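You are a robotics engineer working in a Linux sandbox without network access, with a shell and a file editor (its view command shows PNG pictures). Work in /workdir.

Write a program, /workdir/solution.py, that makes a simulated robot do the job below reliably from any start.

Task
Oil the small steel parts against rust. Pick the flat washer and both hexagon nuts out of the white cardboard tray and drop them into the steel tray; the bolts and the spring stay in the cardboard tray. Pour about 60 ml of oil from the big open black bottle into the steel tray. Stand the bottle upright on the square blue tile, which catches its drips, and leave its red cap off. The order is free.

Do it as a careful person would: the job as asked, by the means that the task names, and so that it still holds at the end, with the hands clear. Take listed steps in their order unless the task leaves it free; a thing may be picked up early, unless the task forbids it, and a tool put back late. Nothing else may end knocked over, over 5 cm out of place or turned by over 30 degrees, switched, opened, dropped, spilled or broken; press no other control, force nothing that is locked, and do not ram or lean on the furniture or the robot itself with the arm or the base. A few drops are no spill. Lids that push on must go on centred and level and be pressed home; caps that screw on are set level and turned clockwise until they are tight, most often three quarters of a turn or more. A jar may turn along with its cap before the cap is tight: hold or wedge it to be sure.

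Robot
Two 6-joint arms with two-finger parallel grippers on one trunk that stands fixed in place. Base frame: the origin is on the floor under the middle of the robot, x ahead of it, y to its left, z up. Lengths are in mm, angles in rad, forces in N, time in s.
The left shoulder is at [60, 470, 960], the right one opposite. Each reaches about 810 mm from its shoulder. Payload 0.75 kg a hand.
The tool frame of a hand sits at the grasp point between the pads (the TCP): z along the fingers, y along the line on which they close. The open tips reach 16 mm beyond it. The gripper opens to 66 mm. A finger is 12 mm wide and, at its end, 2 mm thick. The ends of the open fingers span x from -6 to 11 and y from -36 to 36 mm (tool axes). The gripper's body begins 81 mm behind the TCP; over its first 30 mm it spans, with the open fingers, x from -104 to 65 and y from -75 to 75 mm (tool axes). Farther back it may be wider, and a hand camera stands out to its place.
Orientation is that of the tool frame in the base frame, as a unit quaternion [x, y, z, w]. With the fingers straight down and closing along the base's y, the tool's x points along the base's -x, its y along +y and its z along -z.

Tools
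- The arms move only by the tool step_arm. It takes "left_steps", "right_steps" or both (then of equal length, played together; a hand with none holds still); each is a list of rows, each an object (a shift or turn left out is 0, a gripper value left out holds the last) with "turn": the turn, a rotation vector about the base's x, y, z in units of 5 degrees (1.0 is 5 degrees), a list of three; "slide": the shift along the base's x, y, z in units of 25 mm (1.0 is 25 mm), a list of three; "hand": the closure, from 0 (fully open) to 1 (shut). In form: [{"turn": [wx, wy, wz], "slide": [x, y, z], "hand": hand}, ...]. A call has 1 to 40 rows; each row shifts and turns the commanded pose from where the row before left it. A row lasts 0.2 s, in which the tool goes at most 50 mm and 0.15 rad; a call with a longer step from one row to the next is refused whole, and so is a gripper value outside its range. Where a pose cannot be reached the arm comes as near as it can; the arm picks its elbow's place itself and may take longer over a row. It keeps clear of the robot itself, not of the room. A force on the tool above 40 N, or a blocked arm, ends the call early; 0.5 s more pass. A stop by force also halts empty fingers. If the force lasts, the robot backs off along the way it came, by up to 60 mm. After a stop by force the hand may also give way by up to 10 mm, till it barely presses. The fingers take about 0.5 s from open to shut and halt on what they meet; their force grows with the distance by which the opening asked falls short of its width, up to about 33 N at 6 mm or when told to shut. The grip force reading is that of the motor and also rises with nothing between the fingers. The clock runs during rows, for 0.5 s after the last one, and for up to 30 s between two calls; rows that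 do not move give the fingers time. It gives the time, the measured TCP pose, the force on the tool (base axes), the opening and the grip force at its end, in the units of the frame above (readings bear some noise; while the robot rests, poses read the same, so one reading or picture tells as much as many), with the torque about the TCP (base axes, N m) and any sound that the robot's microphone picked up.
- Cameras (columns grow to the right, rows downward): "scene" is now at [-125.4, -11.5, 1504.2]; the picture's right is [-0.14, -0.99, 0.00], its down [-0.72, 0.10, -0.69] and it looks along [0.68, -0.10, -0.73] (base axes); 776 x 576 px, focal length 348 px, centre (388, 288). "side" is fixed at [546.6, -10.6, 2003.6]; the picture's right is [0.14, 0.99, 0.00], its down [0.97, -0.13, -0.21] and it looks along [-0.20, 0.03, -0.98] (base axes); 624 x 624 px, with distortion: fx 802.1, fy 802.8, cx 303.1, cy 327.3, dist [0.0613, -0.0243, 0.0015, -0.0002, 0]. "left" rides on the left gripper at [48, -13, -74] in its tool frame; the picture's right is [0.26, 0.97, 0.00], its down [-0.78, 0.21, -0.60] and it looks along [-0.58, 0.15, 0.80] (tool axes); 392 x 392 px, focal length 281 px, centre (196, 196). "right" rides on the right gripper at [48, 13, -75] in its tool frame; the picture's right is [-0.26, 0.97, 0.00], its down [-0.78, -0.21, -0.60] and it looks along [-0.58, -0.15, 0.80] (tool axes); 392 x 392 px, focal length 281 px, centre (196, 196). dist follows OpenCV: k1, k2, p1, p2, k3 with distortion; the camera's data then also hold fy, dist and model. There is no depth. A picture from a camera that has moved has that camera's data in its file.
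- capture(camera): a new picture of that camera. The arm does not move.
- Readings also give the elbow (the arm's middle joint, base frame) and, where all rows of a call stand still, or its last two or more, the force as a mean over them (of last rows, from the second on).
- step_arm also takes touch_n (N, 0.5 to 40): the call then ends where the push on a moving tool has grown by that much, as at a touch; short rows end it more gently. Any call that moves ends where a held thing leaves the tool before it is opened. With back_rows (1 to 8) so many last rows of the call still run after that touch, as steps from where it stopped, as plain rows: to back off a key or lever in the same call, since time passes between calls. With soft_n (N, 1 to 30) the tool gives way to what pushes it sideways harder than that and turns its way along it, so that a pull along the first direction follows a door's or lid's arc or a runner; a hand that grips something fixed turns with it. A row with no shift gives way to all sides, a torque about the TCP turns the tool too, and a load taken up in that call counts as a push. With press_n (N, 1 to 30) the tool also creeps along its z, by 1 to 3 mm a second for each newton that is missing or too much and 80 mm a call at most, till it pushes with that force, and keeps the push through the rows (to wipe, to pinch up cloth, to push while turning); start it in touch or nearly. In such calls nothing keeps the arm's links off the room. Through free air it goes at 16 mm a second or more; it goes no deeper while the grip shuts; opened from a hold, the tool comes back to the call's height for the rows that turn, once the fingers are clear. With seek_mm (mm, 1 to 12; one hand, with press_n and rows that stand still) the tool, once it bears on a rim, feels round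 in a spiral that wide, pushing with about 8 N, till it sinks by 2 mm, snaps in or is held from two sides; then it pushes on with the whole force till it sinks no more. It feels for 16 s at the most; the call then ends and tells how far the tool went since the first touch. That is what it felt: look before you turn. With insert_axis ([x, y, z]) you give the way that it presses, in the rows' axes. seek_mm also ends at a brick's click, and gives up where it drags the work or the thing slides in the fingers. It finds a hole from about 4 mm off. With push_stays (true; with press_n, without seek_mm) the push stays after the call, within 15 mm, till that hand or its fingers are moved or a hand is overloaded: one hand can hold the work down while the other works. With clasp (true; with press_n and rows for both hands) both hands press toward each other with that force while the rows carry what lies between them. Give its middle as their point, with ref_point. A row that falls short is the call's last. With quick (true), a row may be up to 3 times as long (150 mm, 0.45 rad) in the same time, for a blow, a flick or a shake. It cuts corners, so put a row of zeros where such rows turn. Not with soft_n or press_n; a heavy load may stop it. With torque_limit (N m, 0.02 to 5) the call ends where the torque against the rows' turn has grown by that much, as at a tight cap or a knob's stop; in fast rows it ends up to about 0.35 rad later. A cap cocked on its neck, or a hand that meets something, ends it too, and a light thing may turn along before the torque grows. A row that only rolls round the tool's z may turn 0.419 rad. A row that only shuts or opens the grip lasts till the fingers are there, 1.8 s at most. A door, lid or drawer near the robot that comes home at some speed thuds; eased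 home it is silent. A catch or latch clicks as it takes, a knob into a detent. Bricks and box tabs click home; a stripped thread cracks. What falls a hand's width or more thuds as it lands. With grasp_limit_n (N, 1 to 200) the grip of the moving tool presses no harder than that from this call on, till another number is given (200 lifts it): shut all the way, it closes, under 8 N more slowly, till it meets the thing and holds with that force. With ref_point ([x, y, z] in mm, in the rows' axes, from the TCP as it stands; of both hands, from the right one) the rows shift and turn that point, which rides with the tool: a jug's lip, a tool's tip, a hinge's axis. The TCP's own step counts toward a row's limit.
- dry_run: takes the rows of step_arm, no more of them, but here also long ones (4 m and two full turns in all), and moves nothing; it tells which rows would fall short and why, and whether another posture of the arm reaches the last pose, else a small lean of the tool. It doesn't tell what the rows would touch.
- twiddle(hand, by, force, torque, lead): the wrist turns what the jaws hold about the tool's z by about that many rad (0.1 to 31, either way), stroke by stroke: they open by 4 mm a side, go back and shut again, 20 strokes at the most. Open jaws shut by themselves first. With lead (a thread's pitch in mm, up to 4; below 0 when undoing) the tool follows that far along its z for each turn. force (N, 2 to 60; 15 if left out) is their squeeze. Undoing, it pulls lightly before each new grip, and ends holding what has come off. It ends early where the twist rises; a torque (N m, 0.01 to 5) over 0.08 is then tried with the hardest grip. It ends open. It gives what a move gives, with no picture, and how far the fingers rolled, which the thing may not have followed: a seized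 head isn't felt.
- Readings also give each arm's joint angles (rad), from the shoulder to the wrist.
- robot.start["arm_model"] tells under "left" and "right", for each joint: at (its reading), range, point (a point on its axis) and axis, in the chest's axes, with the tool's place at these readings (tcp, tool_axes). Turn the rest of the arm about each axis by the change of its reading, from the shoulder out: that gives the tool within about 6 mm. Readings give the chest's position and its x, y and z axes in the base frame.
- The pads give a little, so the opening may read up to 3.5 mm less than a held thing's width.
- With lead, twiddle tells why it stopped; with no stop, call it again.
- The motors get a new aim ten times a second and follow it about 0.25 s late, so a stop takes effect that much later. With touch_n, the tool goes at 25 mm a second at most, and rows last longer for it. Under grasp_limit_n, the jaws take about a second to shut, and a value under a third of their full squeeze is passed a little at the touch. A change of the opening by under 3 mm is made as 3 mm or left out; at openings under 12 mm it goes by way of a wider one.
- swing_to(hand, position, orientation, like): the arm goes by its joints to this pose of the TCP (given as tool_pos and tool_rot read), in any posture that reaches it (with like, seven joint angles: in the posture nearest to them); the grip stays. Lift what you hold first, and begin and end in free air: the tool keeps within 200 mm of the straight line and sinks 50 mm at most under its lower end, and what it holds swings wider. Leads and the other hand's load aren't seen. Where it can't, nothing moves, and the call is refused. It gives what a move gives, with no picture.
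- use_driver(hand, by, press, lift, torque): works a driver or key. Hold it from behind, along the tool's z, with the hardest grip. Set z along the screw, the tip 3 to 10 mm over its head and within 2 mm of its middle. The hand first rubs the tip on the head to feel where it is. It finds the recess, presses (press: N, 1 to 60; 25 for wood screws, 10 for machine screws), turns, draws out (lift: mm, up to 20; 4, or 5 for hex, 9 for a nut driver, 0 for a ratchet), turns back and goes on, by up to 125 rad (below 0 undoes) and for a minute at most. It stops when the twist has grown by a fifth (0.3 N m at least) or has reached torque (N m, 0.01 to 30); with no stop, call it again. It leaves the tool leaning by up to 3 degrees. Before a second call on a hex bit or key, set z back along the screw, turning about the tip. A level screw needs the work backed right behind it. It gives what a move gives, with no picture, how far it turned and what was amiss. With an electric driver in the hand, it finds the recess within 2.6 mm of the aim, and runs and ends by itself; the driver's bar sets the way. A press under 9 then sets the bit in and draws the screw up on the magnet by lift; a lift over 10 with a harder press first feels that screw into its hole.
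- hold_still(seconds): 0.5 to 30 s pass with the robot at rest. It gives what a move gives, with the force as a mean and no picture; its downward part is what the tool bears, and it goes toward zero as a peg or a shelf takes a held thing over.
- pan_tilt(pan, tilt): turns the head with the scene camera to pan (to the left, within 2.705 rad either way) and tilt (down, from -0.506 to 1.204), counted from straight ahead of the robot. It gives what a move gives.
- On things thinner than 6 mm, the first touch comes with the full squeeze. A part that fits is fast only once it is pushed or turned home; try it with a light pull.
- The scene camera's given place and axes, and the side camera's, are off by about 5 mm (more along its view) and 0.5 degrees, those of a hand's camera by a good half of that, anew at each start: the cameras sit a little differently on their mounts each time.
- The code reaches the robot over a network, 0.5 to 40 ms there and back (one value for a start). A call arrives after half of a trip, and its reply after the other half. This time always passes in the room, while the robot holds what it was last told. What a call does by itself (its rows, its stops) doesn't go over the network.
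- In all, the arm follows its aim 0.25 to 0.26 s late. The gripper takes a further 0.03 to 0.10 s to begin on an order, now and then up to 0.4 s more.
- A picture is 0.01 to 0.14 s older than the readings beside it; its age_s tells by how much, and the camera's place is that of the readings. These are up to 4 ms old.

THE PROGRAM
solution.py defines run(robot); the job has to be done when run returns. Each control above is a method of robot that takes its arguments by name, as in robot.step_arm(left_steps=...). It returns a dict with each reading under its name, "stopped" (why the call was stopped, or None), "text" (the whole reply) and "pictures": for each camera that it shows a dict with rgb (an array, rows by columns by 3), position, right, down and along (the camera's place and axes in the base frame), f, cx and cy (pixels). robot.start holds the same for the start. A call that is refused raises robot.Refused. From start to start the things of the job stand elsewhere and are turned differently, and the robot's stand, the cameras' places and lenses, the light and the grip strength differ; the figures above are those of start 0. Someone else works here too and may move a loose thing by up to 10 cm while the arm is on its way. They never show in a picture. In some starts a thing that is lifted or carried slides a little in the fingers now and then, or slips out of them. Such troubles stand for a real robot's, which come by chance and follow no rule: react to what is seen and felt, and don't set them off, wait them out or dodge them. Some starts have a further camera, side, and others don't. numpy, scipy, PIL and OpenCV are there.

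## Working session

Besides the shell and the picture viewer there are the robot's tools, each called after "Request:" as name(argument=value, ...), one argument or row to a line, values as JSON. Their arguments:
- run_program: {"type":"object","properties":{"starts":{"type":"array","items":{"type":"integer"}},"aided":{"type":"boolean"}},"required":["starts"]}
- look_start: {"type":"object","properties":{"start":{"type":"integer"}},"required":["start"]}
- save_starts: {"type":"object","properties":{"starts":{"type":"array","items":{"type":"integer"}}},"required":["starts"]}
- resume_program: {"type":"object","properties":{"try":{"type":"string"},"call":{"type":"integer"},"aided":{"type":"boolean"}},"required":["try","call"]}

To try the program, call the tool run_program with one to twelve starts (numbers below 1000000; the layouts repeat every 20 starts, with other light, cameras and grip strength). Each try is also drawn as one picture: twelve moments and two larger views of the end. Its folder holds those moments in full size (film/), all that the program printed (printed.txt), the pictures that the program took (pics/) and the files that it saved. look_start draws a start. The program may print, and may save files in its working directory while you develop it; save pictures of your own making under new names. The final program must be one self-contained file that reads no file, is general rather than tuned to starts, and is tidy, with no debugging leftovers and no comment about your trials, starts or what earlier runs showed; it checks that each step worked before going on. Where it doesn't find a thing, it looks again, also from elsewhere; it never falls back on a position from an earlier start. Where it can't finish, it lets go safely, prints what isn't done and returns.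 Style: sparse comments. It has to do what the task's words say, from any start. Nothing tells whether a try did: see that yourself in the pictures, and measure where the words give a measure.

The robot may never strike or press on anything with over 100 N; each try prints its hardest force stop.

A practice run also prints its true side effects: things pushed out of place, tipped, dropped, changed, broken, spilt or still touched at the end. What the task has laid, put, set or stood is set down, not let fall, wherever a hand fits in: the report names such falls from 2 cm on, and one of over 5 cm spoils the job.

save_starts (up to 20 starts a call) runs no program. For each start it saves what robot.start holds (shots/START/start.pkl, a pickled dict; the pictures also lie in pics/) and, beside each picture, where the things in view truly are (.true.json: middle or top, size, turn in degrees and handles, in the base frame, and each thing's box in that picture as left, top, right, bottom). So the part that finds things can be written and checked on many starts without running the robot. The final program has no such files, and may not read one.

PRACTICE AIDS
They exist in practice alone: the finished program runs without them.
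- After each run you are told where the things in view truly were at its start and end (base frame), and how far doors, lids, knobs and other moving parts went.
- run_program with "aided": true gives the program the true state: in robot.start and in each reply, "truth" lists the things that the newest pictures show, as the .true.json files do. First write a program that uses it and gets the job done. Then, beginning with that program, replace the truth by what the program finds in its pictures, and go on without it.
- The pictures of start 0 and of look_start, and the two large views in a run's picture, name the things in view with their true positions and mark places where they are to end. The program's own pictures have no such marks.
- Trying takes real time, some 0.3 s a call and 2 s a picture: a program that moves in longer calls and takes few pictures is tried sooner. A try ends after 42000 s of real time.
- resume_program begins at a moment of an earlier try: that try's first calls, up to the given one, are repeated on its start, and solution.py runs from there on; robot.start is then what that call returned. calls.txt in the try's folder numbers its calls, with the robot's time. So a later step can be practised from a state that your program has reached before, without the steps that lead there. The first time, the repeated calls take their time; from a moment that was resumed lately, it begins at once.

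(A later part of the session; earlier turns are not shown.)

```bash
cd /workdir && ls -la . src dev runs && cat src/a_head.py src/b_arm.py dev/dbg.py
```

```text
.:
total 52
drwxr-xr-x  9 agent agent 4096 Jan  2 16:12 .
drwxr-xr-x 22 root  root  4096 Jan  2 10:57 ..
drwxr-xr-x  2 agent agent 4096 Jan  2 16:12 dev
drwxr-xr-x  2 agent agent 4096 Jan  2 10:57 pics
drwxr-xr-x  8 agent agent 4096 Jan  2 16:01 runs
drwxr-xr-x 22 agent agent 4096 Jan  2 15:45 shots
-rw-r--r--  1 agent agent 6635 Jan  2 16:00 solution.py
drwxr-xr-x  2 agent agent 4096 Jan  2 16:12 src
drwxr-xr-x  3 agent agent 4096 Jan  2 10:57 start0
-rw-r--r--  1 agent agent  700 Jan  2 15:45 summ.py
drwxr-xr-x  2 agent agent 4096 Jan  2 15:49 v

dev:
total 1960
drwxr-xr-x 2 agent agent    4096 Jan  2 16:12 .
drwxr-xr-x 9 agent agent    4096 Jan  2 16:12 ..
-rw-r--r-- 1 agent agent     843 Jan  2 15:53 a1.py
-rw-r--r-- 1 agent agent     772 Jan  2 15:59 a2.py
-rw-r--r-- 1 agent agent    1570 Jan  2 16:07 a3.py
-rw-r--r-- 1 agent agent    1842 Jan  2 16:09 a4.py
-rw-r--r-- 1 agent agent    1932 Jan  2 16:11 a5.py
-rw-r--r-- 1 agent agent 1925797 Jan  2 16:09 cal.pkl
-rw-r--r-- 1 agent agent     935 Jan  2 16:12 dbg.py
-rw-r--r-- 1 agent agent    1208 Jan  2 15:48 e1.py
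-rw-r--r-- 1 agent agent    1231 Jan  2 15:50 e2.py
-rw-r--r-- 1 agent agent    1806 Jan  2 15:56 e3.py
-rw-r--r-- 1 agent agent    1825 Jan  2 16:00 e4.py
-rw-r--r-- 1 agent agent    5152 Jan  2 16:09 edge.py
-rw-r--r-- 1 agent agent     953 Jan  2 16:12 feas.py
-rw-r--r-- 1 agent agent    1365 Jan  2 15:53 kin.py
-rw-r--r-- 1 agent agent     593 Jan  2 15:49 mont.py
-rw-r--r-- 1 agent agent    1334 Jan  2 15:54 ov.py
-rw-r--r-- 1 agent agent    3445 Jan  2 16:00 xlib.py

runs:
total 32
drwxr-xr-x 8 agent agent 4096 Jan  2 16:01 .
drwxr-xr-x 9 agent agent 4096 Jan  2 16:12 ..
drwxr-xr-x 4 agent agent 4096 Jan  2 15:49 002_start1
drwxr-xr-x 4 agent agent 4096 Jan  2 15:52 003_start2
drwxr-xr-x 4 agent agent 4096 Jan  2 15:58 004_start2
drwxr-xr-x 4 agent agent 4096 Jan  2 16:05 005_start14
drwxr-xr-x 4 agent agent 4096 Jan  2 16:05 005_start2
drwxr-xr-x 4 agent agent 4096 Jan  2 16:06 005_start7

src:
total 20
drwxr-xr-x 2 agent agent 4096 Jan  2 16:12 .
drwxr-xr-x 9 agent agent 4096 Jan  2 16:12 ..
-rw-r--r-- 1 agent agent 1166 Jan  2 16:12 a_head.py
-rw-r--r-- 1 agent agent 6851 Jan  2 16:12 b_arm.py
"""Oil the small steel parts: nuts and washer into the steel tray, 60 ml of oil over them, bottle onto the tile."""
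import cv2
import numpy as np
from scipy.ndimage import gaussian_filter1d, map_coordinates
from scipy.optimize import least_squares
from scipy.spatial.transform import Rotation

BENCH = 910.0
UP = np.array([0.0, 0.0, 1.0])
JOINTS = [0, 1, 3, 4, 5, 6]


class Trouble(Exception):
    pass


def unit(v):
    v = np.asarray(v, float)
    return v / (np.linalg.norm(v, axis=-1, keepdims=True) + 1e-12)


def turn(v):
    a = np.sqrt(v[0] ** 2 + v[1] ** 2 + v[2] ** 2)
    if a < 1e-12:
        return np.eye(3)
    k = np.array([[0, -v[2], v[1]], [v[2], 0, -v[0]], [-v[1], v[0], 0]]) / a
    return np.eye(3) + np.sin(a) * k + (1 - np.cos(a)) * k @ k


def rotvec(R):
    return Rotation.from_matrix(R).as_rotvec()


def yawed(a):
    return turn([0, 0, a])


def heading(a):
    return np.array([np.cos(a), np.sin(a), 0.0])


def frame(z, x_hint):
    z = unit(z)
    x = unit(x_hint - z * (np.asarray(x_hint) @ z))
    return np.column_stack([x, np.cross(z, x), z])


def wrap(a, period=2 * np.pi):
    return (a + period / 2) % period - period / 2


# ---------------------------------------------------------------- arms

class Arm:
    """One arm. `q` are the motor readings; `pose` gives where the fingers truly are, by the calibration `cal`."""

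    def __init__(self, robot, name):
        self.robot, self.name = robot, name
        start = robot.start
        model = start["arm_model"][name]
        axes, origin = np.array(start["chest axes"], float).T, np.array(start["chest position"], float)
        self.at = np.array(model["at"])[JOINTS]
        self.range = np.array(model["range"])[JOINTS]
        self.points = np.array(model["point"])[JOINTS] @ axes.T + origin
        self.axes = unit(np.array(model["axis"])[JOINTS] @ axes.T)
        self.tcp = axes @ np.array(model["tcp"]) + origin
        self.tool = Rotation.from_matrix(axes @ np.array(model["tool_axes"]).T).as_matrix()
        self.shoulder = self.points[1]
        picture = start["pictures"][name]
        self.mount = self.tool.T @ (np.array(picture["position"]) - self.tcp)
        self.mount_axes = picture_axes(picture) @ self.tool
        self.cal = np.zeros(12)           # joint offsets, camera shift and turn on its mount
        self.finger_shift = np.zeros(3)
        self.load = 0.0
        self.q = self.at.copy()
        self.read(start)
        self.side = np.zeros(6)           # where each joint stands in its friction band
        self.bias = np.array([0, -0.012, -0.006, 0, 0, 0])
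        self.aim = self.q + self.bias
        self.goal = self.q.copy()

    def chain(self, q):
        R, t, points, axes = np.eye(3), np.zeros(3), [], []
        for p, a, d in zip(self.points, self.axes, q - self.at):
            points.append(R @ p + t)
            axes.append(R @ a)
            Q = turn(a * d)
            t, R = t + R @ (p - Q @ p), R @ Q
        return R @ self.tcp + t, R @ self.tool, np.array(points), np.array(axes)

    def solve(self, p, R, q):
        for _ in range(40):
            p0, R0, points, axes = self.chain(q)
            error = np.r_[p - p0, 200 * rotvec(R @ R0.T)]
            if np.abs(error).max() < 0.01:
                break
            J = np.vstack([np.cross(axes, p0 - points).T, 200 * axes.T])
            step = np.linalg.solve(J.T @ J + 4 * np.eye(6), J.T @ error)
            q = np.clip(q + step / max(1, np.abs(step).max() / 0.4), self.range[:, 0], self.range[:, 1])
        return q, np.abs(error).max()

    def pose(self, q=None):
        p, R = self.chain((self.q if q is None else q) + self.cal[:6])[:2]
        return p + R @ self.finger_shift, R

    def camera(self, q, cal=None):
        cal = self.cal if cal is None else cal
        p, R = self.chain(q + cal[:6])[:2]
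        return p + R @ (self.mount + cal[6:9]), turn(cal[9:]) @ self.mount_axes @ R.T

    def joints_for(self, p, R, seed=None):
        seed = self.goal if seed is None else seed
        q, error = self.solve(p - R @ self.finger_shift, R, seed + self.cal[:6])
        q = q - self.cal[:6]
        inside = (q > self.range[:, 0] + 0.04).all() and (q < self.range[:, 1] - 0.04).all()
        return q if error < 0.3 and inside and q[2] > 0.33 else None

    def read(self, reply):
        n = self.name
        p, R = np.array(reply[n + "_tool_pos"], float), Rotation.from_quat(reply[n + "_tool_rot"]).as_matrix()
        self.q = self.solve(p, R, np.array(reply[n + "_joint angles"])[JOINTS])[0]
        self.width = reply[n + "_gripper_width"]
        self.reply = reply

    def band(self, q):
        p, _, points, _ = self.chain(q)
        reach = np.linalg.norm((points[4] - self.shoulder)[:2])
        extra = self.load * np.linalg.norm((p - self.shoulder)[:2]) / 1000
        return np.array([3, 5 + reach / 38 + 1.4 * extra, 8 + 1.2 * extra, 5 + 0.5 * extra, 4.5 + 0.5 * extra, 3]) / 1000

    def play(self, path, hand=None, rest=0, **options):
        """Runs through the joint positions in `path`, one a row, leading each joint by its friction."""
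        last, before, side = self.q, self.q, self.side.copy()
        rows, aim = [], self.aim
        for q in path:
            moving = np.abs(q - last) > 0.0012
            side = np.where(moving, np.sign(q - last), side)
            last = np.where(moving, q, last)
            aim, old = last + self.bias + side * self.band(q), aim
            rows += self.rows(old, aim)
        if not rows:
            rows = [{}]
        if hand is not None:
            rows[0]["hand"] = float(np.clip(1 - hand / 66, 0, 1))
        rows += [{} for _ in range(rest)]
        for i in range(0, len(rows), 40):
            self.read(self.robot.step_arm(**{self.name + "_steps": rows[i:i + 40]}, **options))
            if self.reply["stopped"]:
                self.aim, self.goal, self.side = self.q + self.bias, self.q.copy(), np.zeros(6)
                return False
        band = self.band(self.q)
        moved = (np.abs(self.q - before) > 0.002) & (np.abs(last - before) > 0.002)
        stand = (aim - self.q - self.bias) / band
        self.side = np.where(moved, side, np.clip(stand, -1, 1))
        self.bias = aim - self.q - self.side * band
        self.aim = aim
        if len(path):
            self.goal = path[-1]
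        return True

    def rows(self, q0, q1):
        (p0, R0), (p1, R1) = self.chain(q0)[:2], self.chain(q1)[:2]
        slide, spin = p1 - p0, rotvec(R1 @ R0.T)
        n = int(max(np.linalg.norm(slide) / 48, np.linalg.norm(spin) / 0.145)) + 1
        return [{"slide": (slide / 25 / n).tolist(), "turn": (np.degrees(spin) / 5 / n).tolist()} for _ in range(n)]

    def line(self, p, R, step=25, q=None):
        q = self.goal if q is None else q
        p0, R0 = self.pose(q)
        spin = rotvec(R @ R0.T)
        n = int(max(np.linalg.norm(p - p0), 250 * np.linalg.norm(spin)) / step) + 1
        path = []
        for t in np.arange(1, n + 1) / n:
            q = self.joints_for(p0 + t * (p - p0), turn(t * spin) @ R0, q)
            if q is None:
                raise Trouble(f"the {self.name} arm cannot reach {np.round(p)}")
            path.append(q)
        return path

    def swing(self, q1, q=None, step=28):
        q = self.goal if q is None else q
        n = int(np.abs((q1 - q) * [600, 550, 450, 280, 280, 240]).max() / step) + 1
        return [q + t * (q1 - q) for t in np.arange(1, n + 1) / n]

    def settle(self, within=0.7, tries=4):
        for _ in range(tries):
            (p0, R0), (p1, R1) = self.pose(), self.pose(self.goal)
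            if np.linalg.norm(p1 - p0) < within and np.linalg.norm(rotvec(R1 @ R0.T)) < within / 100:
                break
            self.play([self.goal], rest=1)

    def grip(self, opening, **options):
        self.play([], hand=opening, rest=2, **options)
        return self.width


def picture_axes(picture):
    return Rotation.from_matrix(np.array([picture["right"], picture["down"], picture["along"]], float)).as_matrix()


import pickle
np.set_printoptions(precision=1, suppress=True, linewidth=160)
LOG=[];OUT=open('out.txt','w',buffering=1)
def say(*a): print(*a,file=OUT)
def truth(r,name):
    return [t for t in r['truth'] if name in t['name']][0]
def note(a,tag):
    (p,R),(g,Q)=a.pose(),a.pose(a.goal);L=a.reply
    say(f"{tag:8s} t={L['clock']:.1f} {a.name[0]} p={p} err={p-g} {np.degrees(rotvec(R@Q.T))} F={np.array(L[a.name+'_force'])} w={a.width} q={np.round(a.q,2).tolist()} {L['stopped'] or ''}")
def cap(robot,c,tag='',arms=()):
    r=robot.capture(camera=c); LOG.append((tag,c,r,[(a.name,a.q.copy(),a.width,a.reply['clock']) for a in arms])); return r
def save(): pickle.dump(LOG,open('log.pkl','wb'))
def look_pose(a,C,T,roll=0):
    C=np.array(C,float); d=unit(np.array(T,float)-C)
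    R=turn(d*roll)@frame(d,[0,0,-1])@frame(a.mount_axes[2],[1,0,0]).T
    return C-R@a.mount,R
def down(deg): return frame([0,0,-1],heading(np.radians(deg)))
```

View /workdir/start0/pics/000_scene.png

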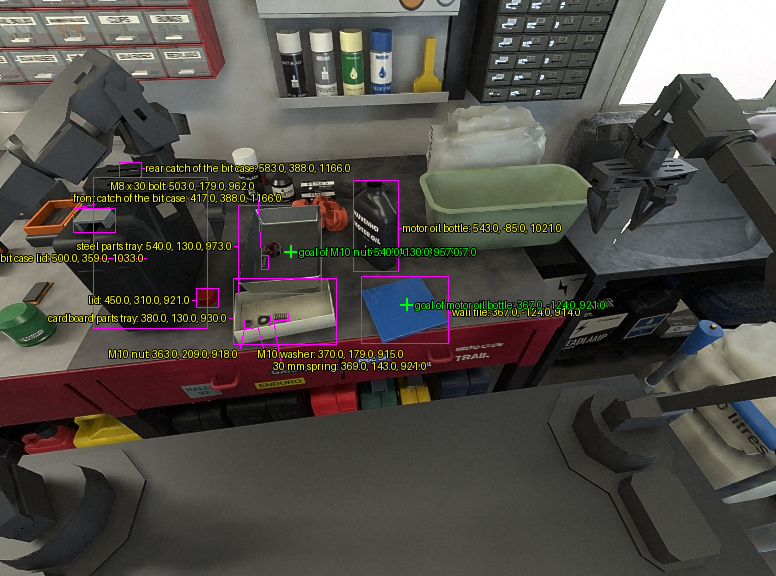

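```bash
cd /workdir && cat dev/edge.py dev/feas.py dev/a3.py dev/a4.py dev/ov.py dev/mont.py; cat shots/2/pics/*scene*.true.json | head -c 3500; nproc; free -g
```

```text
import numpy as np, cv2
from scipy.spatial.transform import Rotation as Rot
from scipy.optimize import least_squares
from scipy.ndimage import map_coordinates, gaussian_filter1d
def box(c,l,w,yaw,z0,z1):
    a=np.radians(yaw);u=np.array([np.cos(a),np.sin(a)]);v=np.array([-u[1],u[0]])
    return np.array([[*(np.array(c[:2])+i*l/2*u+j*w/2*v),z] for z in(z0,z1) for i,j in((1,1),(-1,1),(-1,-1),(1,-1))])
def sil(B,C,step=6):
    cen=B.mean(0); out=[]
    face=[(C-(B[i]+B[(i+1)%4])/2)[:2]@((B[i]+B[(i+1)%4])/2-cen)[:2]>0 for i in range(4)]
    E=[(i,(i+1)%4) if face[i] else (4+i,4+(i+1)%4) for i in range(4)]+[(i,i+4) for i in range(4) if face[i]!=face[i-1]]
    P=[];D=[]
    for a,b in E:
        L=np.linalg.norm(B[b]-B[a]); n=int((L-6)/step)
        if n<1: continue
        t=np.linspace(4/L,1-4/L,n)[:,None]
        P.append(B[a]+t*(B[b]-B[a]));D.append(np.tile((B[b]-B[a])/L,(n,1)))
    return np.vstack(P),np.vstack(D),cen
def proj(C,A,f,c,P):
    q=(P-C)@A.T
    return q[...,:2]/np.maximum(q[...,2:],1)*f+c
FING=np.array([[x,y,z] for z,xs,ys in((16,(-5,7),(0,2)),(-48,(-23,36),(5,24)),(-66,(-26,39),(6,25))) for x in xs for y in ys],float)
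def finger_mask(pic,p,R,w,grow=14):
    m=np.zeros(pic['rgb'].shape[:2],np.uint8)
    A=np.array([pic['right'],pic['down'],pic['along']])
    for s in(-1,1):
        V=FING*[1,s,1]+[0,s*w/2,0]
        V=np.vstack([a+(b-a)*t for a in V for b in V for t in(0,.25,.5)])
        P=p+V@R.T; P=P[(P-pic['position'])@A[2]>4]
        uv=proj(pic['position'],A,pic['f'],[pic['cx'],pic['cy']],P)
        cv2.fillConvexPoly(m,cv2.convexHull(np.int32(uv)),1)
    return cv2.dilate(m,np.ones((2*grow+1,)*2,np.uint8))>0
def hidden(P,C,B):
    u=B[0]-B[1];v=B[0]-B[3];w=B[4]-B[0];M=np.array([u/(u@u),v/(v@v),w/(w@w)]);o=B[2]
    a=(C-o)@M.T;b=(P-o)@M.T;d=b-a
    t0=(0-a)/d;t1=(1-a)/d
    return np.maximum(np.minimum(t0,t1).max(1),0)<np.minimum(np.maximum(t0,t1).min(1),1)
def chans(rgb):
    g=rgb.astype(np.float32)
    return {'tile':g[...,2]+0.0*g[...,1],'card':g[...,1]}
def measure(pic,C,A,objs,occ,mask,rng,ch):
    f=pic['f'];c=np.array([pic['cx'],pic['cy']])-0.5;H,W=mask.shape
    out=[]
    for name,B in objs.items():
        P,D,cen=sil(B,C,4)
        ok=((P-C)@A[2]>30)
        for o in occ: ok&=~hidden(P,C,o)
        uv=proj(C,A,f,c,P);t=proj(C,A,f,c,P+D)-uv;t/=np.linalg.norm(t,axis=1)[:,None]+1e-9
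        n=t[:,::-1]*[1,-1]
        n*=np.sign(((uv-proj(C,A,f,c,P+(cen-P)*0.02))*n).sum(1))[:,None]
        ok&=(uv>3).all(1)&(uv<[W-4,H-4]).all(1)
        ui=np.clip(np.int32(uv),0,[W-1,H-1]); ok&=~mask[ui[:,1],ui[:,0]]
        P,uv,n,t=P[ok],uv[ok],n[ok],t[ok]
        if not len(P): continue
        s=np.arange(-rng-2,rng+2.01,0.25)
        pr=0
        for k in(-1,0,1):
            xy=uv[:,None]+s[None,:,None]*n[:,None]+k*t[:,None]
            pr=pr+map_coordinates(ch[name],[xy[...,1],xy[...,0]],order=1,mode='nearest')/3
        g=-gaussian_filter1d(pr,3,axis=1,order=1)*4
        g=g[:,8:-8];s=s[8:-8]
        k=g.argmax(1);st=g.max(1);ok=(st>6)&(k>0)&(k<len(s)-1)
        kk=np.clip(k,1,len(s)-2);i=np.arange(len(k));a,b,d=g[i,kk-1],g[i,kk],g[i,kk+1]
        off=s[kk]+0.125*(a-d)/np.minimum(a-2*b+d,-1e-6)
        out.append((P[ok],(uv+off[:,None]*n)[ok],n[ok],np.full(ok.sum(),name)))
    return [np.concatenate(a) for a in zip(*out)]
def coarse(pic,C,A,objs,occ,mask,ch):
    f=pic['f'];c=np.array([pic['cx'],pic['cy']])-0.5;H,W=mask.shape
    best=(-1,None)
    G={k:[cv2.Sobel(cv2.GaussianBlur(np.sqrt(v),(0,0),2.5),-1,*d)*~mask for d in((1,0),(0,1))] for k,v in ch.items()}
    S={}
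    for name,B in objs.items():
        P,D,cen=sil(B,C,8);ok=(P-C)@A[2]>30
        for o in occ: ok&=~hidden(P,C,o)
        uv=proj(C,A,f,c,P);t=proj(C,A,f,c,P+D)-uv;t/=np.linalg.norm(t,axis=1)[:,None]+1e-9
        n=t[:,::-1]*[1,-1];n*=np.sign(((uv-proj(C,A,f,c,P+(cen-P)*0.02))*n).sum(1))[:,None]
        S[name]=(P[ok],n[ok])
    g=np.radians(np.arange(-12,12.1,0.6));r=np.radians(np.arange(-6,6.1,2))
    V=np.stack(np.meshgrid(g,g,r),-1).reshape(-1,3);Q=Rot.from_rotvec(V).as_matrix()@A
    sc=0
    for name,(P,n) in S.items():
        q=np.einsum('kij,nj->kni',Q,P-C);uv=q[...,:2]/np.maximum(q[...,2:],1)*f+c
        ins=(uv>0).all(-1)&(uv<[W-1,H-1]).all(-1);ui=np.clip(np.int32(uv+.5),0,[W-1,H-1])
        v=-(G[name][0][ui[...,1],ui[...,0]]*n[:,0]+G[name][1][ui[...,1],ui[...,0]]*n[:,1])
        sc=sc+(np.clip(v,-3,4)*ins).sum(1)
    return Q[sc.argmax()]
def fit(pic,objs,occ,mask):
    C0=np.array(pic['position'],float);A0=Rot.from_matrix(np.array([pic['right'],pic['down'],pic['along']])).as_matrix()
    ch=chans(pic['rgb']);f=pic['f'];c=np.array([pic['cx'],pic['cy']])-0.5
    A=coarse(pic,C0,A0,objs,occ,mask,ch);C=C0
    x=np.r_[0,0,0,Rot.from_matrix(A@A0.T).as_rotvec()*100]
    un=lambda x:(C0+x[:3],Rot.from_rotvec(x[3:]/100).as_matrix()@A0)
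    for rng in(14,10,6,3,2):
        P,uv,n,nm=measure(pic,*un(x),objs,occ,mask,rng,ch)
        r=least_squares(lambda x:np.r_[((proj(*un(x),f,c,P)-uv)*n).sum(1),x[:3]/100],x,loss='cauchy',f_scale=rng/5)
        x=r.x
    res=r.fun[:-3]
    cov=np.linalg.inv(r.jac.T@r.jac)*0.3**2
    return un(x),(P,uv,n,nm,res),np.sqrt(np.diag(cov))
import pickle,sys
exec(open('src/a_head.py').read());exec(open('src/b_arm.py').read())
np.set_printoptions(precision=2, suppress=True, linewidth=160)
class Rb: start=pickle.load(open('shots/2/start.pkl','rb'))
A=Arm(Rb,'right')
def pour_pose(lip,al,psi,phi,th,zg=112):
    RB=yawed(psi)@turn([0,th,0])@yawed(-phi)
    o=lip-RB@(np.array([0,0,223])+17*heading(phi))
    Rt=frame([np.cos(al),0,-np.sin(al)],[0,0,-1])
    return o+RB@[-6,0,zg],RB@Rt,o,RB
for lip in ([410,50,1050],[460,100,1050]):
  for al in (0,20,35):
    for phi in (0,30,60,90):
        res=[]
        for psi in range(0,200,5):
            q=np.array([0.8,0.3,1.0,0,0.8,0]);m=9;q6=9
            for th in (60,75,90):
                p,R,o,RB=pour_pose(np.array(lip,float),*np.radians([al,psi,phi,th]))
                w=np.linalg.norm(p-200*R[:,2]-A.shoulder); m=min(m+0,(606-w)/100)
            res.append((m*100,psi))
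        print(lip,al,phi,'best margin %.0f at psi %d'%max(res))
import pickle,sys
sys.path.insert(0,'dev')
from edge import *
from kin import *
np.set_printoptions(precision=1,suppress=True,linewidth=200)
TILE={2:(306,-177,-177),14:(347,-263,169),7:(325,-144,73)}
D={}
for s in (2,14,7):
    log=pickle.load(open(f'runs/005_start{s}/log.pkl','rb'))
    t=TILE[s]
    objs={'tile':box(t,150,150,t[2],910,918),'card':box((330,80),200,110,-84,910,950)}
    occ=[box((490,80),276,176,0,949,999)]
    ims=[];D[s]=[]
    for (ta,L),(tb,Cp) in zip(log,log[1:]):
        if not tb.startswith('cap'): continue
        h=list(Cp['pictures'])[0];pic=Cp['pictures'][h]
        p=np.array(L[h+'_tool_pos']);R=Rot.from_quat(L[h+'_tool_rot']).as_matrix()
        mask=finger_mask(pic,p,R,66,8)
        try: (C,A),(P,uv,n,nm,res),sd=fit(pic,objs,occ,mask)
        except Exception as e: print(e);continue
        A0=np.array([pic['right'],pic['down'],pic['along']])
        dR=A.T@A0; tp=C+dR@(p-pic['position'])
        D[s].append(dict(h=h,q=np.array(L[h+'_joint angles'])[J6],p=p,R=R,C0=pic['position'],A0=A0,C=C,A=A,P=P,uv=uv,n=n,nm=nm,res=res,sd=sd))
        if s==2: print(h[0],len(P),'med%.2f'%np.median(abs(res)),'dTCP',tp-p,'dR',np.degrees(Rot.from_matrix(dR).as_rotvec()),'sd',sd[:3],D[s][-1]['q'])
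        m=np.ascontiguousarray(pic['rgb'][...,::-1]);m[mask]=m[mask]//2+[40,0,0]
        for a,r in zip(uv,res): cv2.circle(m,tuple(np.int32(a+.5)),1,(0,255,0) if abs(r)<0.7 else (0,0,255),-1)
        ims.append(m)
    if s==2: cv2.imwrite('v/m.png',np.vstack([np.hstack(ims[k:k+4]) for k in(0,22)]))
pickle.dump(D,open('dev/cal.pkl','wb'))
import pickle,sys
sys.path.insert(0,'dev')
from edge import *
from kin import *
np.set_printoptions(precision=2,suppress=True,linewidth=200)
D=pickle.load(open('dev/cal.pkl','rb'))
def grav(K,q):
    p,R,J,P=K.fk(q,True);A=J[3:].T
    ms=[(0.8,P[1]*.3+P[2]*.7,1),(0.45,P[2]*.4+P[3]*.6,2),(0.4,P[3]*.5+P[4]*.5,3),(0.15,P[4]*.5+P[5]*.5,4),(0.75,p+R@[-15,0,-100],5)]
    t=np.zeros(6)
    for m,c,k in ms:
        for j in range(k+1): t[j]+=np.cross((c-P[j])/1000,[0,0,-9.81*m])@A[j]
    return t
for s in D:
    st=pickle.load(open(f'shots/{s}/start.pkl','rb'))
    for h in('right','left'):
        K=Kin(st,h);V=[d for d in D[s] if d['h']==h and np.median(abs(d['res']))<0.4]
        for i,d in enumerate(V):
            d['qq'],_=K.ik(d['p'],d['R'],d['q']);d['g']=grav(K,d['qq'])
            d['mc']=d['R'].T@(d['C0']-d['p']);d['mA']=d['A0']@d['R']
            d['dir']=np.sign(d['qq']-(V[i-1]['qq'] if i else K.at))
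        def cam(x,d,mode):
            q=d['qq']+np.radians(x[:6])
            if mode>=1: q=q+np.radians(x[12:18])*d['g']
            if mode>=2: q=q+np.radians(x[18:24])*d['dir']
            p,R=K.fk(q)
            return p+R@(d['mc']+x[6:9]),Rot.from_rotvec(np.radians(x[9:12])).as_matrix()@d['mA']@R.T
        for mode in(0,1,2):
            def f(x):
                r=[]
                for d in V:
                    C,A=cam(x,d,mode);ok=np.where(abs(d['res'])<0.7)[0][::3]
                    r.append(((proj(C,A,281.3,195.5,d['P'][ok])-d['uv'][ok])*d['n'][ok]).sum(1))
                return np.r_[np.concatenate(r),x[:6]/5,x[6:9]/1,x[9:12]/0.1,x[12:]/2]
            r=least_squares(f,np.zeros(24),loss='soft_l1',f_scale=0.7);x=r.x
            print(s,h,len(V),mode,'rms %.2f med %.2f'%(np.sqrt(np.mean(r.fun[:-24]**2)),np.median(abs(r.fun[:-24]))),x[:6],x[6:12],x[12:18] if mode else '',x[18:] if mode>1 else '')
import json,cv2,numpy as np,sys
def cam(f):
    d=json.load(open(f[:-4]+'.json'))
    return np.array(d['position']),np.array([d['right'],d['down'],d['along']]),d
def proj(c,P):
    q=(np.atleast_2d(P)-c[0])@c[1].T
    return q[:,:2]/q[:,2:]*c[2]['f']+[c[2]['cx'],c[2]['cy']]
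def rect(c,l,w,yaw,z):
    a=np.radians(yaw);u=np.array([np.cos(a),np.sin(a)]);v=np.array([-u[1],u[0]])
    return np.array([[*(np.array(c[:2])+i*l/2*u+j*w/2*v),z] for i,j in((1,1),(1,-1),(-1,-1),(-1,1))])
def poly(m,c,P,s,col):
    P=np.vstack([np.linspace(P[i],P[(i+1)%len(P)],20) for i in range(len(P))])
    ok=((P-c[0])@c[1][2])>5
    uv=proj(c,P)*s
    for i in range(len(P)-1):
        if ok[i] and ok[i+1]: cv2.line(m,tuple(np.int32(uv[i]*16)),tuple(np.int32(uv[i+1]*16)),col,1,cv2.LINE_AA,4)
if __name__=='__main__':
    ims=[]
    for f in sys.argv[1:]:
        c=cam(f);s=2
        m=cv2.resize(cv2.imread(f),None,fx=s,fy=s,interpolation=cv2.INTER_CUBIC)
        poly(m,c,rect([330,80],200,110,-84,950),s,(0,0,255))
        poly(m,c,rect([490,80],270,170,0,996),s,(0,255,0))
        poly(m,c,rect([332,-167],150,150,168,918),s,(0,255,255))
        for p in ([320,129,916],[297,51,922],[313,159,922]):
            cv2.circle(m,tuple(np.int32(proj(c,p)[0]*s)),3,(0,0,255),-1)
        ims.append(m)
    cv2.imwrite('/workdir/v/m.png',np.hstack(ims))
import sys,cv2,numpy as np
# usage: mont.py out cols scale files...
out,cols,s=sys.argv[1],int(sys.argv[2]),float(sys.argv[3])
ims=[]
for f in sys.argv[4:]:
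    m=cv2.imread(f); m=cv2.resize(m,None,fx=s,fy=s,interpolation=cv2.INTER_CUBIC if s>1 else cv2.INTER_AREA)
    cv2.putText(m,f.split('/')[-1][:-4],(3,14),0,0.5,(0,255,255),1)
    ims.append(m)
H=max(m.shape[0] for m in ims);W=max(m.shape[1] for m in ims)
rows=(len(ims)+cols-1)//cols
o=np.zeros((rows*H,cols*W,3),np.uint8)
for i,m in enumerate(ims): o[i//cols*H:i//cols*H+m.shape[0],i%cols*W:i%cols*W+m.shape[1]]=m
cv2.imwrite(out,o)
{"time_s": 0.0, "things": [{"name": "M10 washer", "centre": [320.0, 129.0, 915.0], "size": [28.0, 28.0, 2.0], "yaw": -83.0, "tilt": 0, "foot_top_z": [914.0, 916.0], "box": [358, 302, 370, 312]}, {"name": "steel parts tray", "centre": [490.0, 80.0, 973.0], "size": [270.0, 170.0, 45.0], "yaw": 180.0, "tilt": 0, "foot_top_z": [950.0, 996.0], "box": [350, 206, 429, 287]}, {"name": "M10 nut", "centre": [297.0, 51.0, 918.0], "size": [19.0, 16.0, 8.0], "yaw": -85.0, "tilt": 0, "foot_top_z": [914.0, 922.0]}, {"name": "M10 nut", "centre": [313.0, 159.0, 918.0], "size": [19.0, 16.0, 8.0], "yaw": -86.0, "tilt": 0, "foot_top_z": [914.0, 922.0], "box": [347, 303, 355, 311]}, {"name": "motor oil bottle", "centre": [479.0, -160.0, 1021.0], "size": [117.0, 58.0, 223.0], "yaw": -139.0, "tilt": 0, "foot_top_z": [910.0, 1133.0], "box": [462, 202, 519, 288]}, {"name": "wall tile", "centre": [306.0, -177.0, 914.0], "size": [150.0, 150.0, 8.0], "yaw": -177.0, "tilt": 0, "foot_top_z": [910.0, 918.0], "box": [458, 298, 534, 359]}, {"name": "front catch of the bit case", "centre": [367.0, 338.0, 1166.0], "handles": [[367.0, 321.0, 1168.0]], "moves": "turns", "axis": [-1.0, 0.0, 0.0], "pivot": [367.0, 364.0, 1158.0], "now": -0.0, "shut_open": [0.0, 80.0], "box": [238, 190, 271, 208]}, {"name": "bit case", "centre": [450.0, 374.0, 1052.0], "size": [62.0, 260.0, 284.0],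 "yaw": -90.0, "tilt": 0, "foot_top_z": [910.0, 1194.0], "handles": [[450.0, 359.0, 1184.0]], "box": [220, 153, 287, 295]}, {"name": "oil filter", "centre": [350.0, 590.0, 945.0], "size": [68.0, 68.0, 70.0], "yaw": -180.0, "tilt": 0, "foot_top_z": [910.0, 980.0], "box": [168, 253, 208, 289]}, {"name": "bit case lid", "centre": [450.0, 309.0, 1033.0], "handles": [[450.0, 305.0, 1150.0]], "moves": "turns", "axis": [1.0, 0.0, 0.0], "pivot": [450.0, 295.0, 912.0], "now": -0.0, "shut_open": [0.0, 88.0], "box": [250, 158, 325, 297]}, {"name": "rear catch of the bit case", "centre": [533.0, 338.0, 1166.0], "handles": [[533.0, 321.0, 1168.0]], "moves": "turns", "axis": [-1.0, 0.0, 0.0], "pivot": [533.0, 364.0, 1158.0], "now": -0.0, "shut_open": [0.0, 80.0], "box": [274, 152, 298, 167]}, {"name": "planter trough", "centre": [548.0, -470.0, 985.0], "size": [400.0, 170.0, 150.0], "yaw": -90.0, "tilt": 0, "foot_top_z": [910.0, 1060.0], "box": [525, 195, 736, 290]}, {"name": "threadlock bottle", "centre": [350.0, 700.0, 945.0], "size": [31.0, 31.0, 70.0], "yaw": -180.0, "tilt": 0, "foot_top_z": [910.0, 980.0], "box": [136, 254, 161, 279]}, {"name": "lid", "centre": [400.0, 260.0, 921.0], "size": [40.0, 40.0, 22.0], "yaw": -180.0, "tilt": 0, "foot_top_z": [910.0, 932.0], "box": [312, 268, 328, 284]}, {"name": "brake pad", "centre": [470.0, 647.0, 915.0], "size": [80.0, 34.0, 11.0], "yaw": -180.0, "tilt": 0, "foot_top_z": [910.0, 921.0], "box": [186, 237, 209, 256]}, {"name": "M8 x 40 bolt", "centre": [287.0, 143.0, 921.0], "size": [45.0, 13.0, 15.0], "yaw": -80.0, "tilt": 0, "foot_top_z": [914.0, 929.0]}]}2
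               total        used        free      shared  buff/cache   available
Mem:               3           0           3           0           0           3
Swap:              0           0           0
```

```bash
cd /workdir && ls runs/005_start2 runs/005_start2/pics | head -70 && python3 dev/mont.py v/m.png 6 0.75 $(ls runs/005_start2/pics/*right*.png | head -24)
```

```text
runs/005_start2:
calls.txt
film
film.png
log.pkl
pics
printed.txt
solution.py

runs/005_start2/pics:
000_left.json
000_left.png
000_right.json
000_right.png
000_scene.json
000_scene.png
000_side.json
000_side.png
002_right.json
002_right.png
005_right.json
005_right.png
007_right.json
007_right.png
010_right.json
010_right.png
013_right.json
013_right.png
015_right.json
015_right.png
018_right.json
018_right.png
020_right.json
020_right.png
023_right.json
023_right.png
025_right.json
025_right.png
028_right.json
028_right.png
030_right.json
030_right.png
033_right.json
033_right.png
035_right.json
035_right.png
037_right.json
037_right.png
040_right.json
040_right.png
042_right.json
042_right.png
045_right.json
045_right.png
047_right.json
047_right.png
050_right.json
050_right.png
052_right.json
052_right.png
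055_right.json
055_right.png
060_left.json
060_left.png
063_left.json
063_left.png
066_left.json
066_left.png
068_left.json
068_left.png
```

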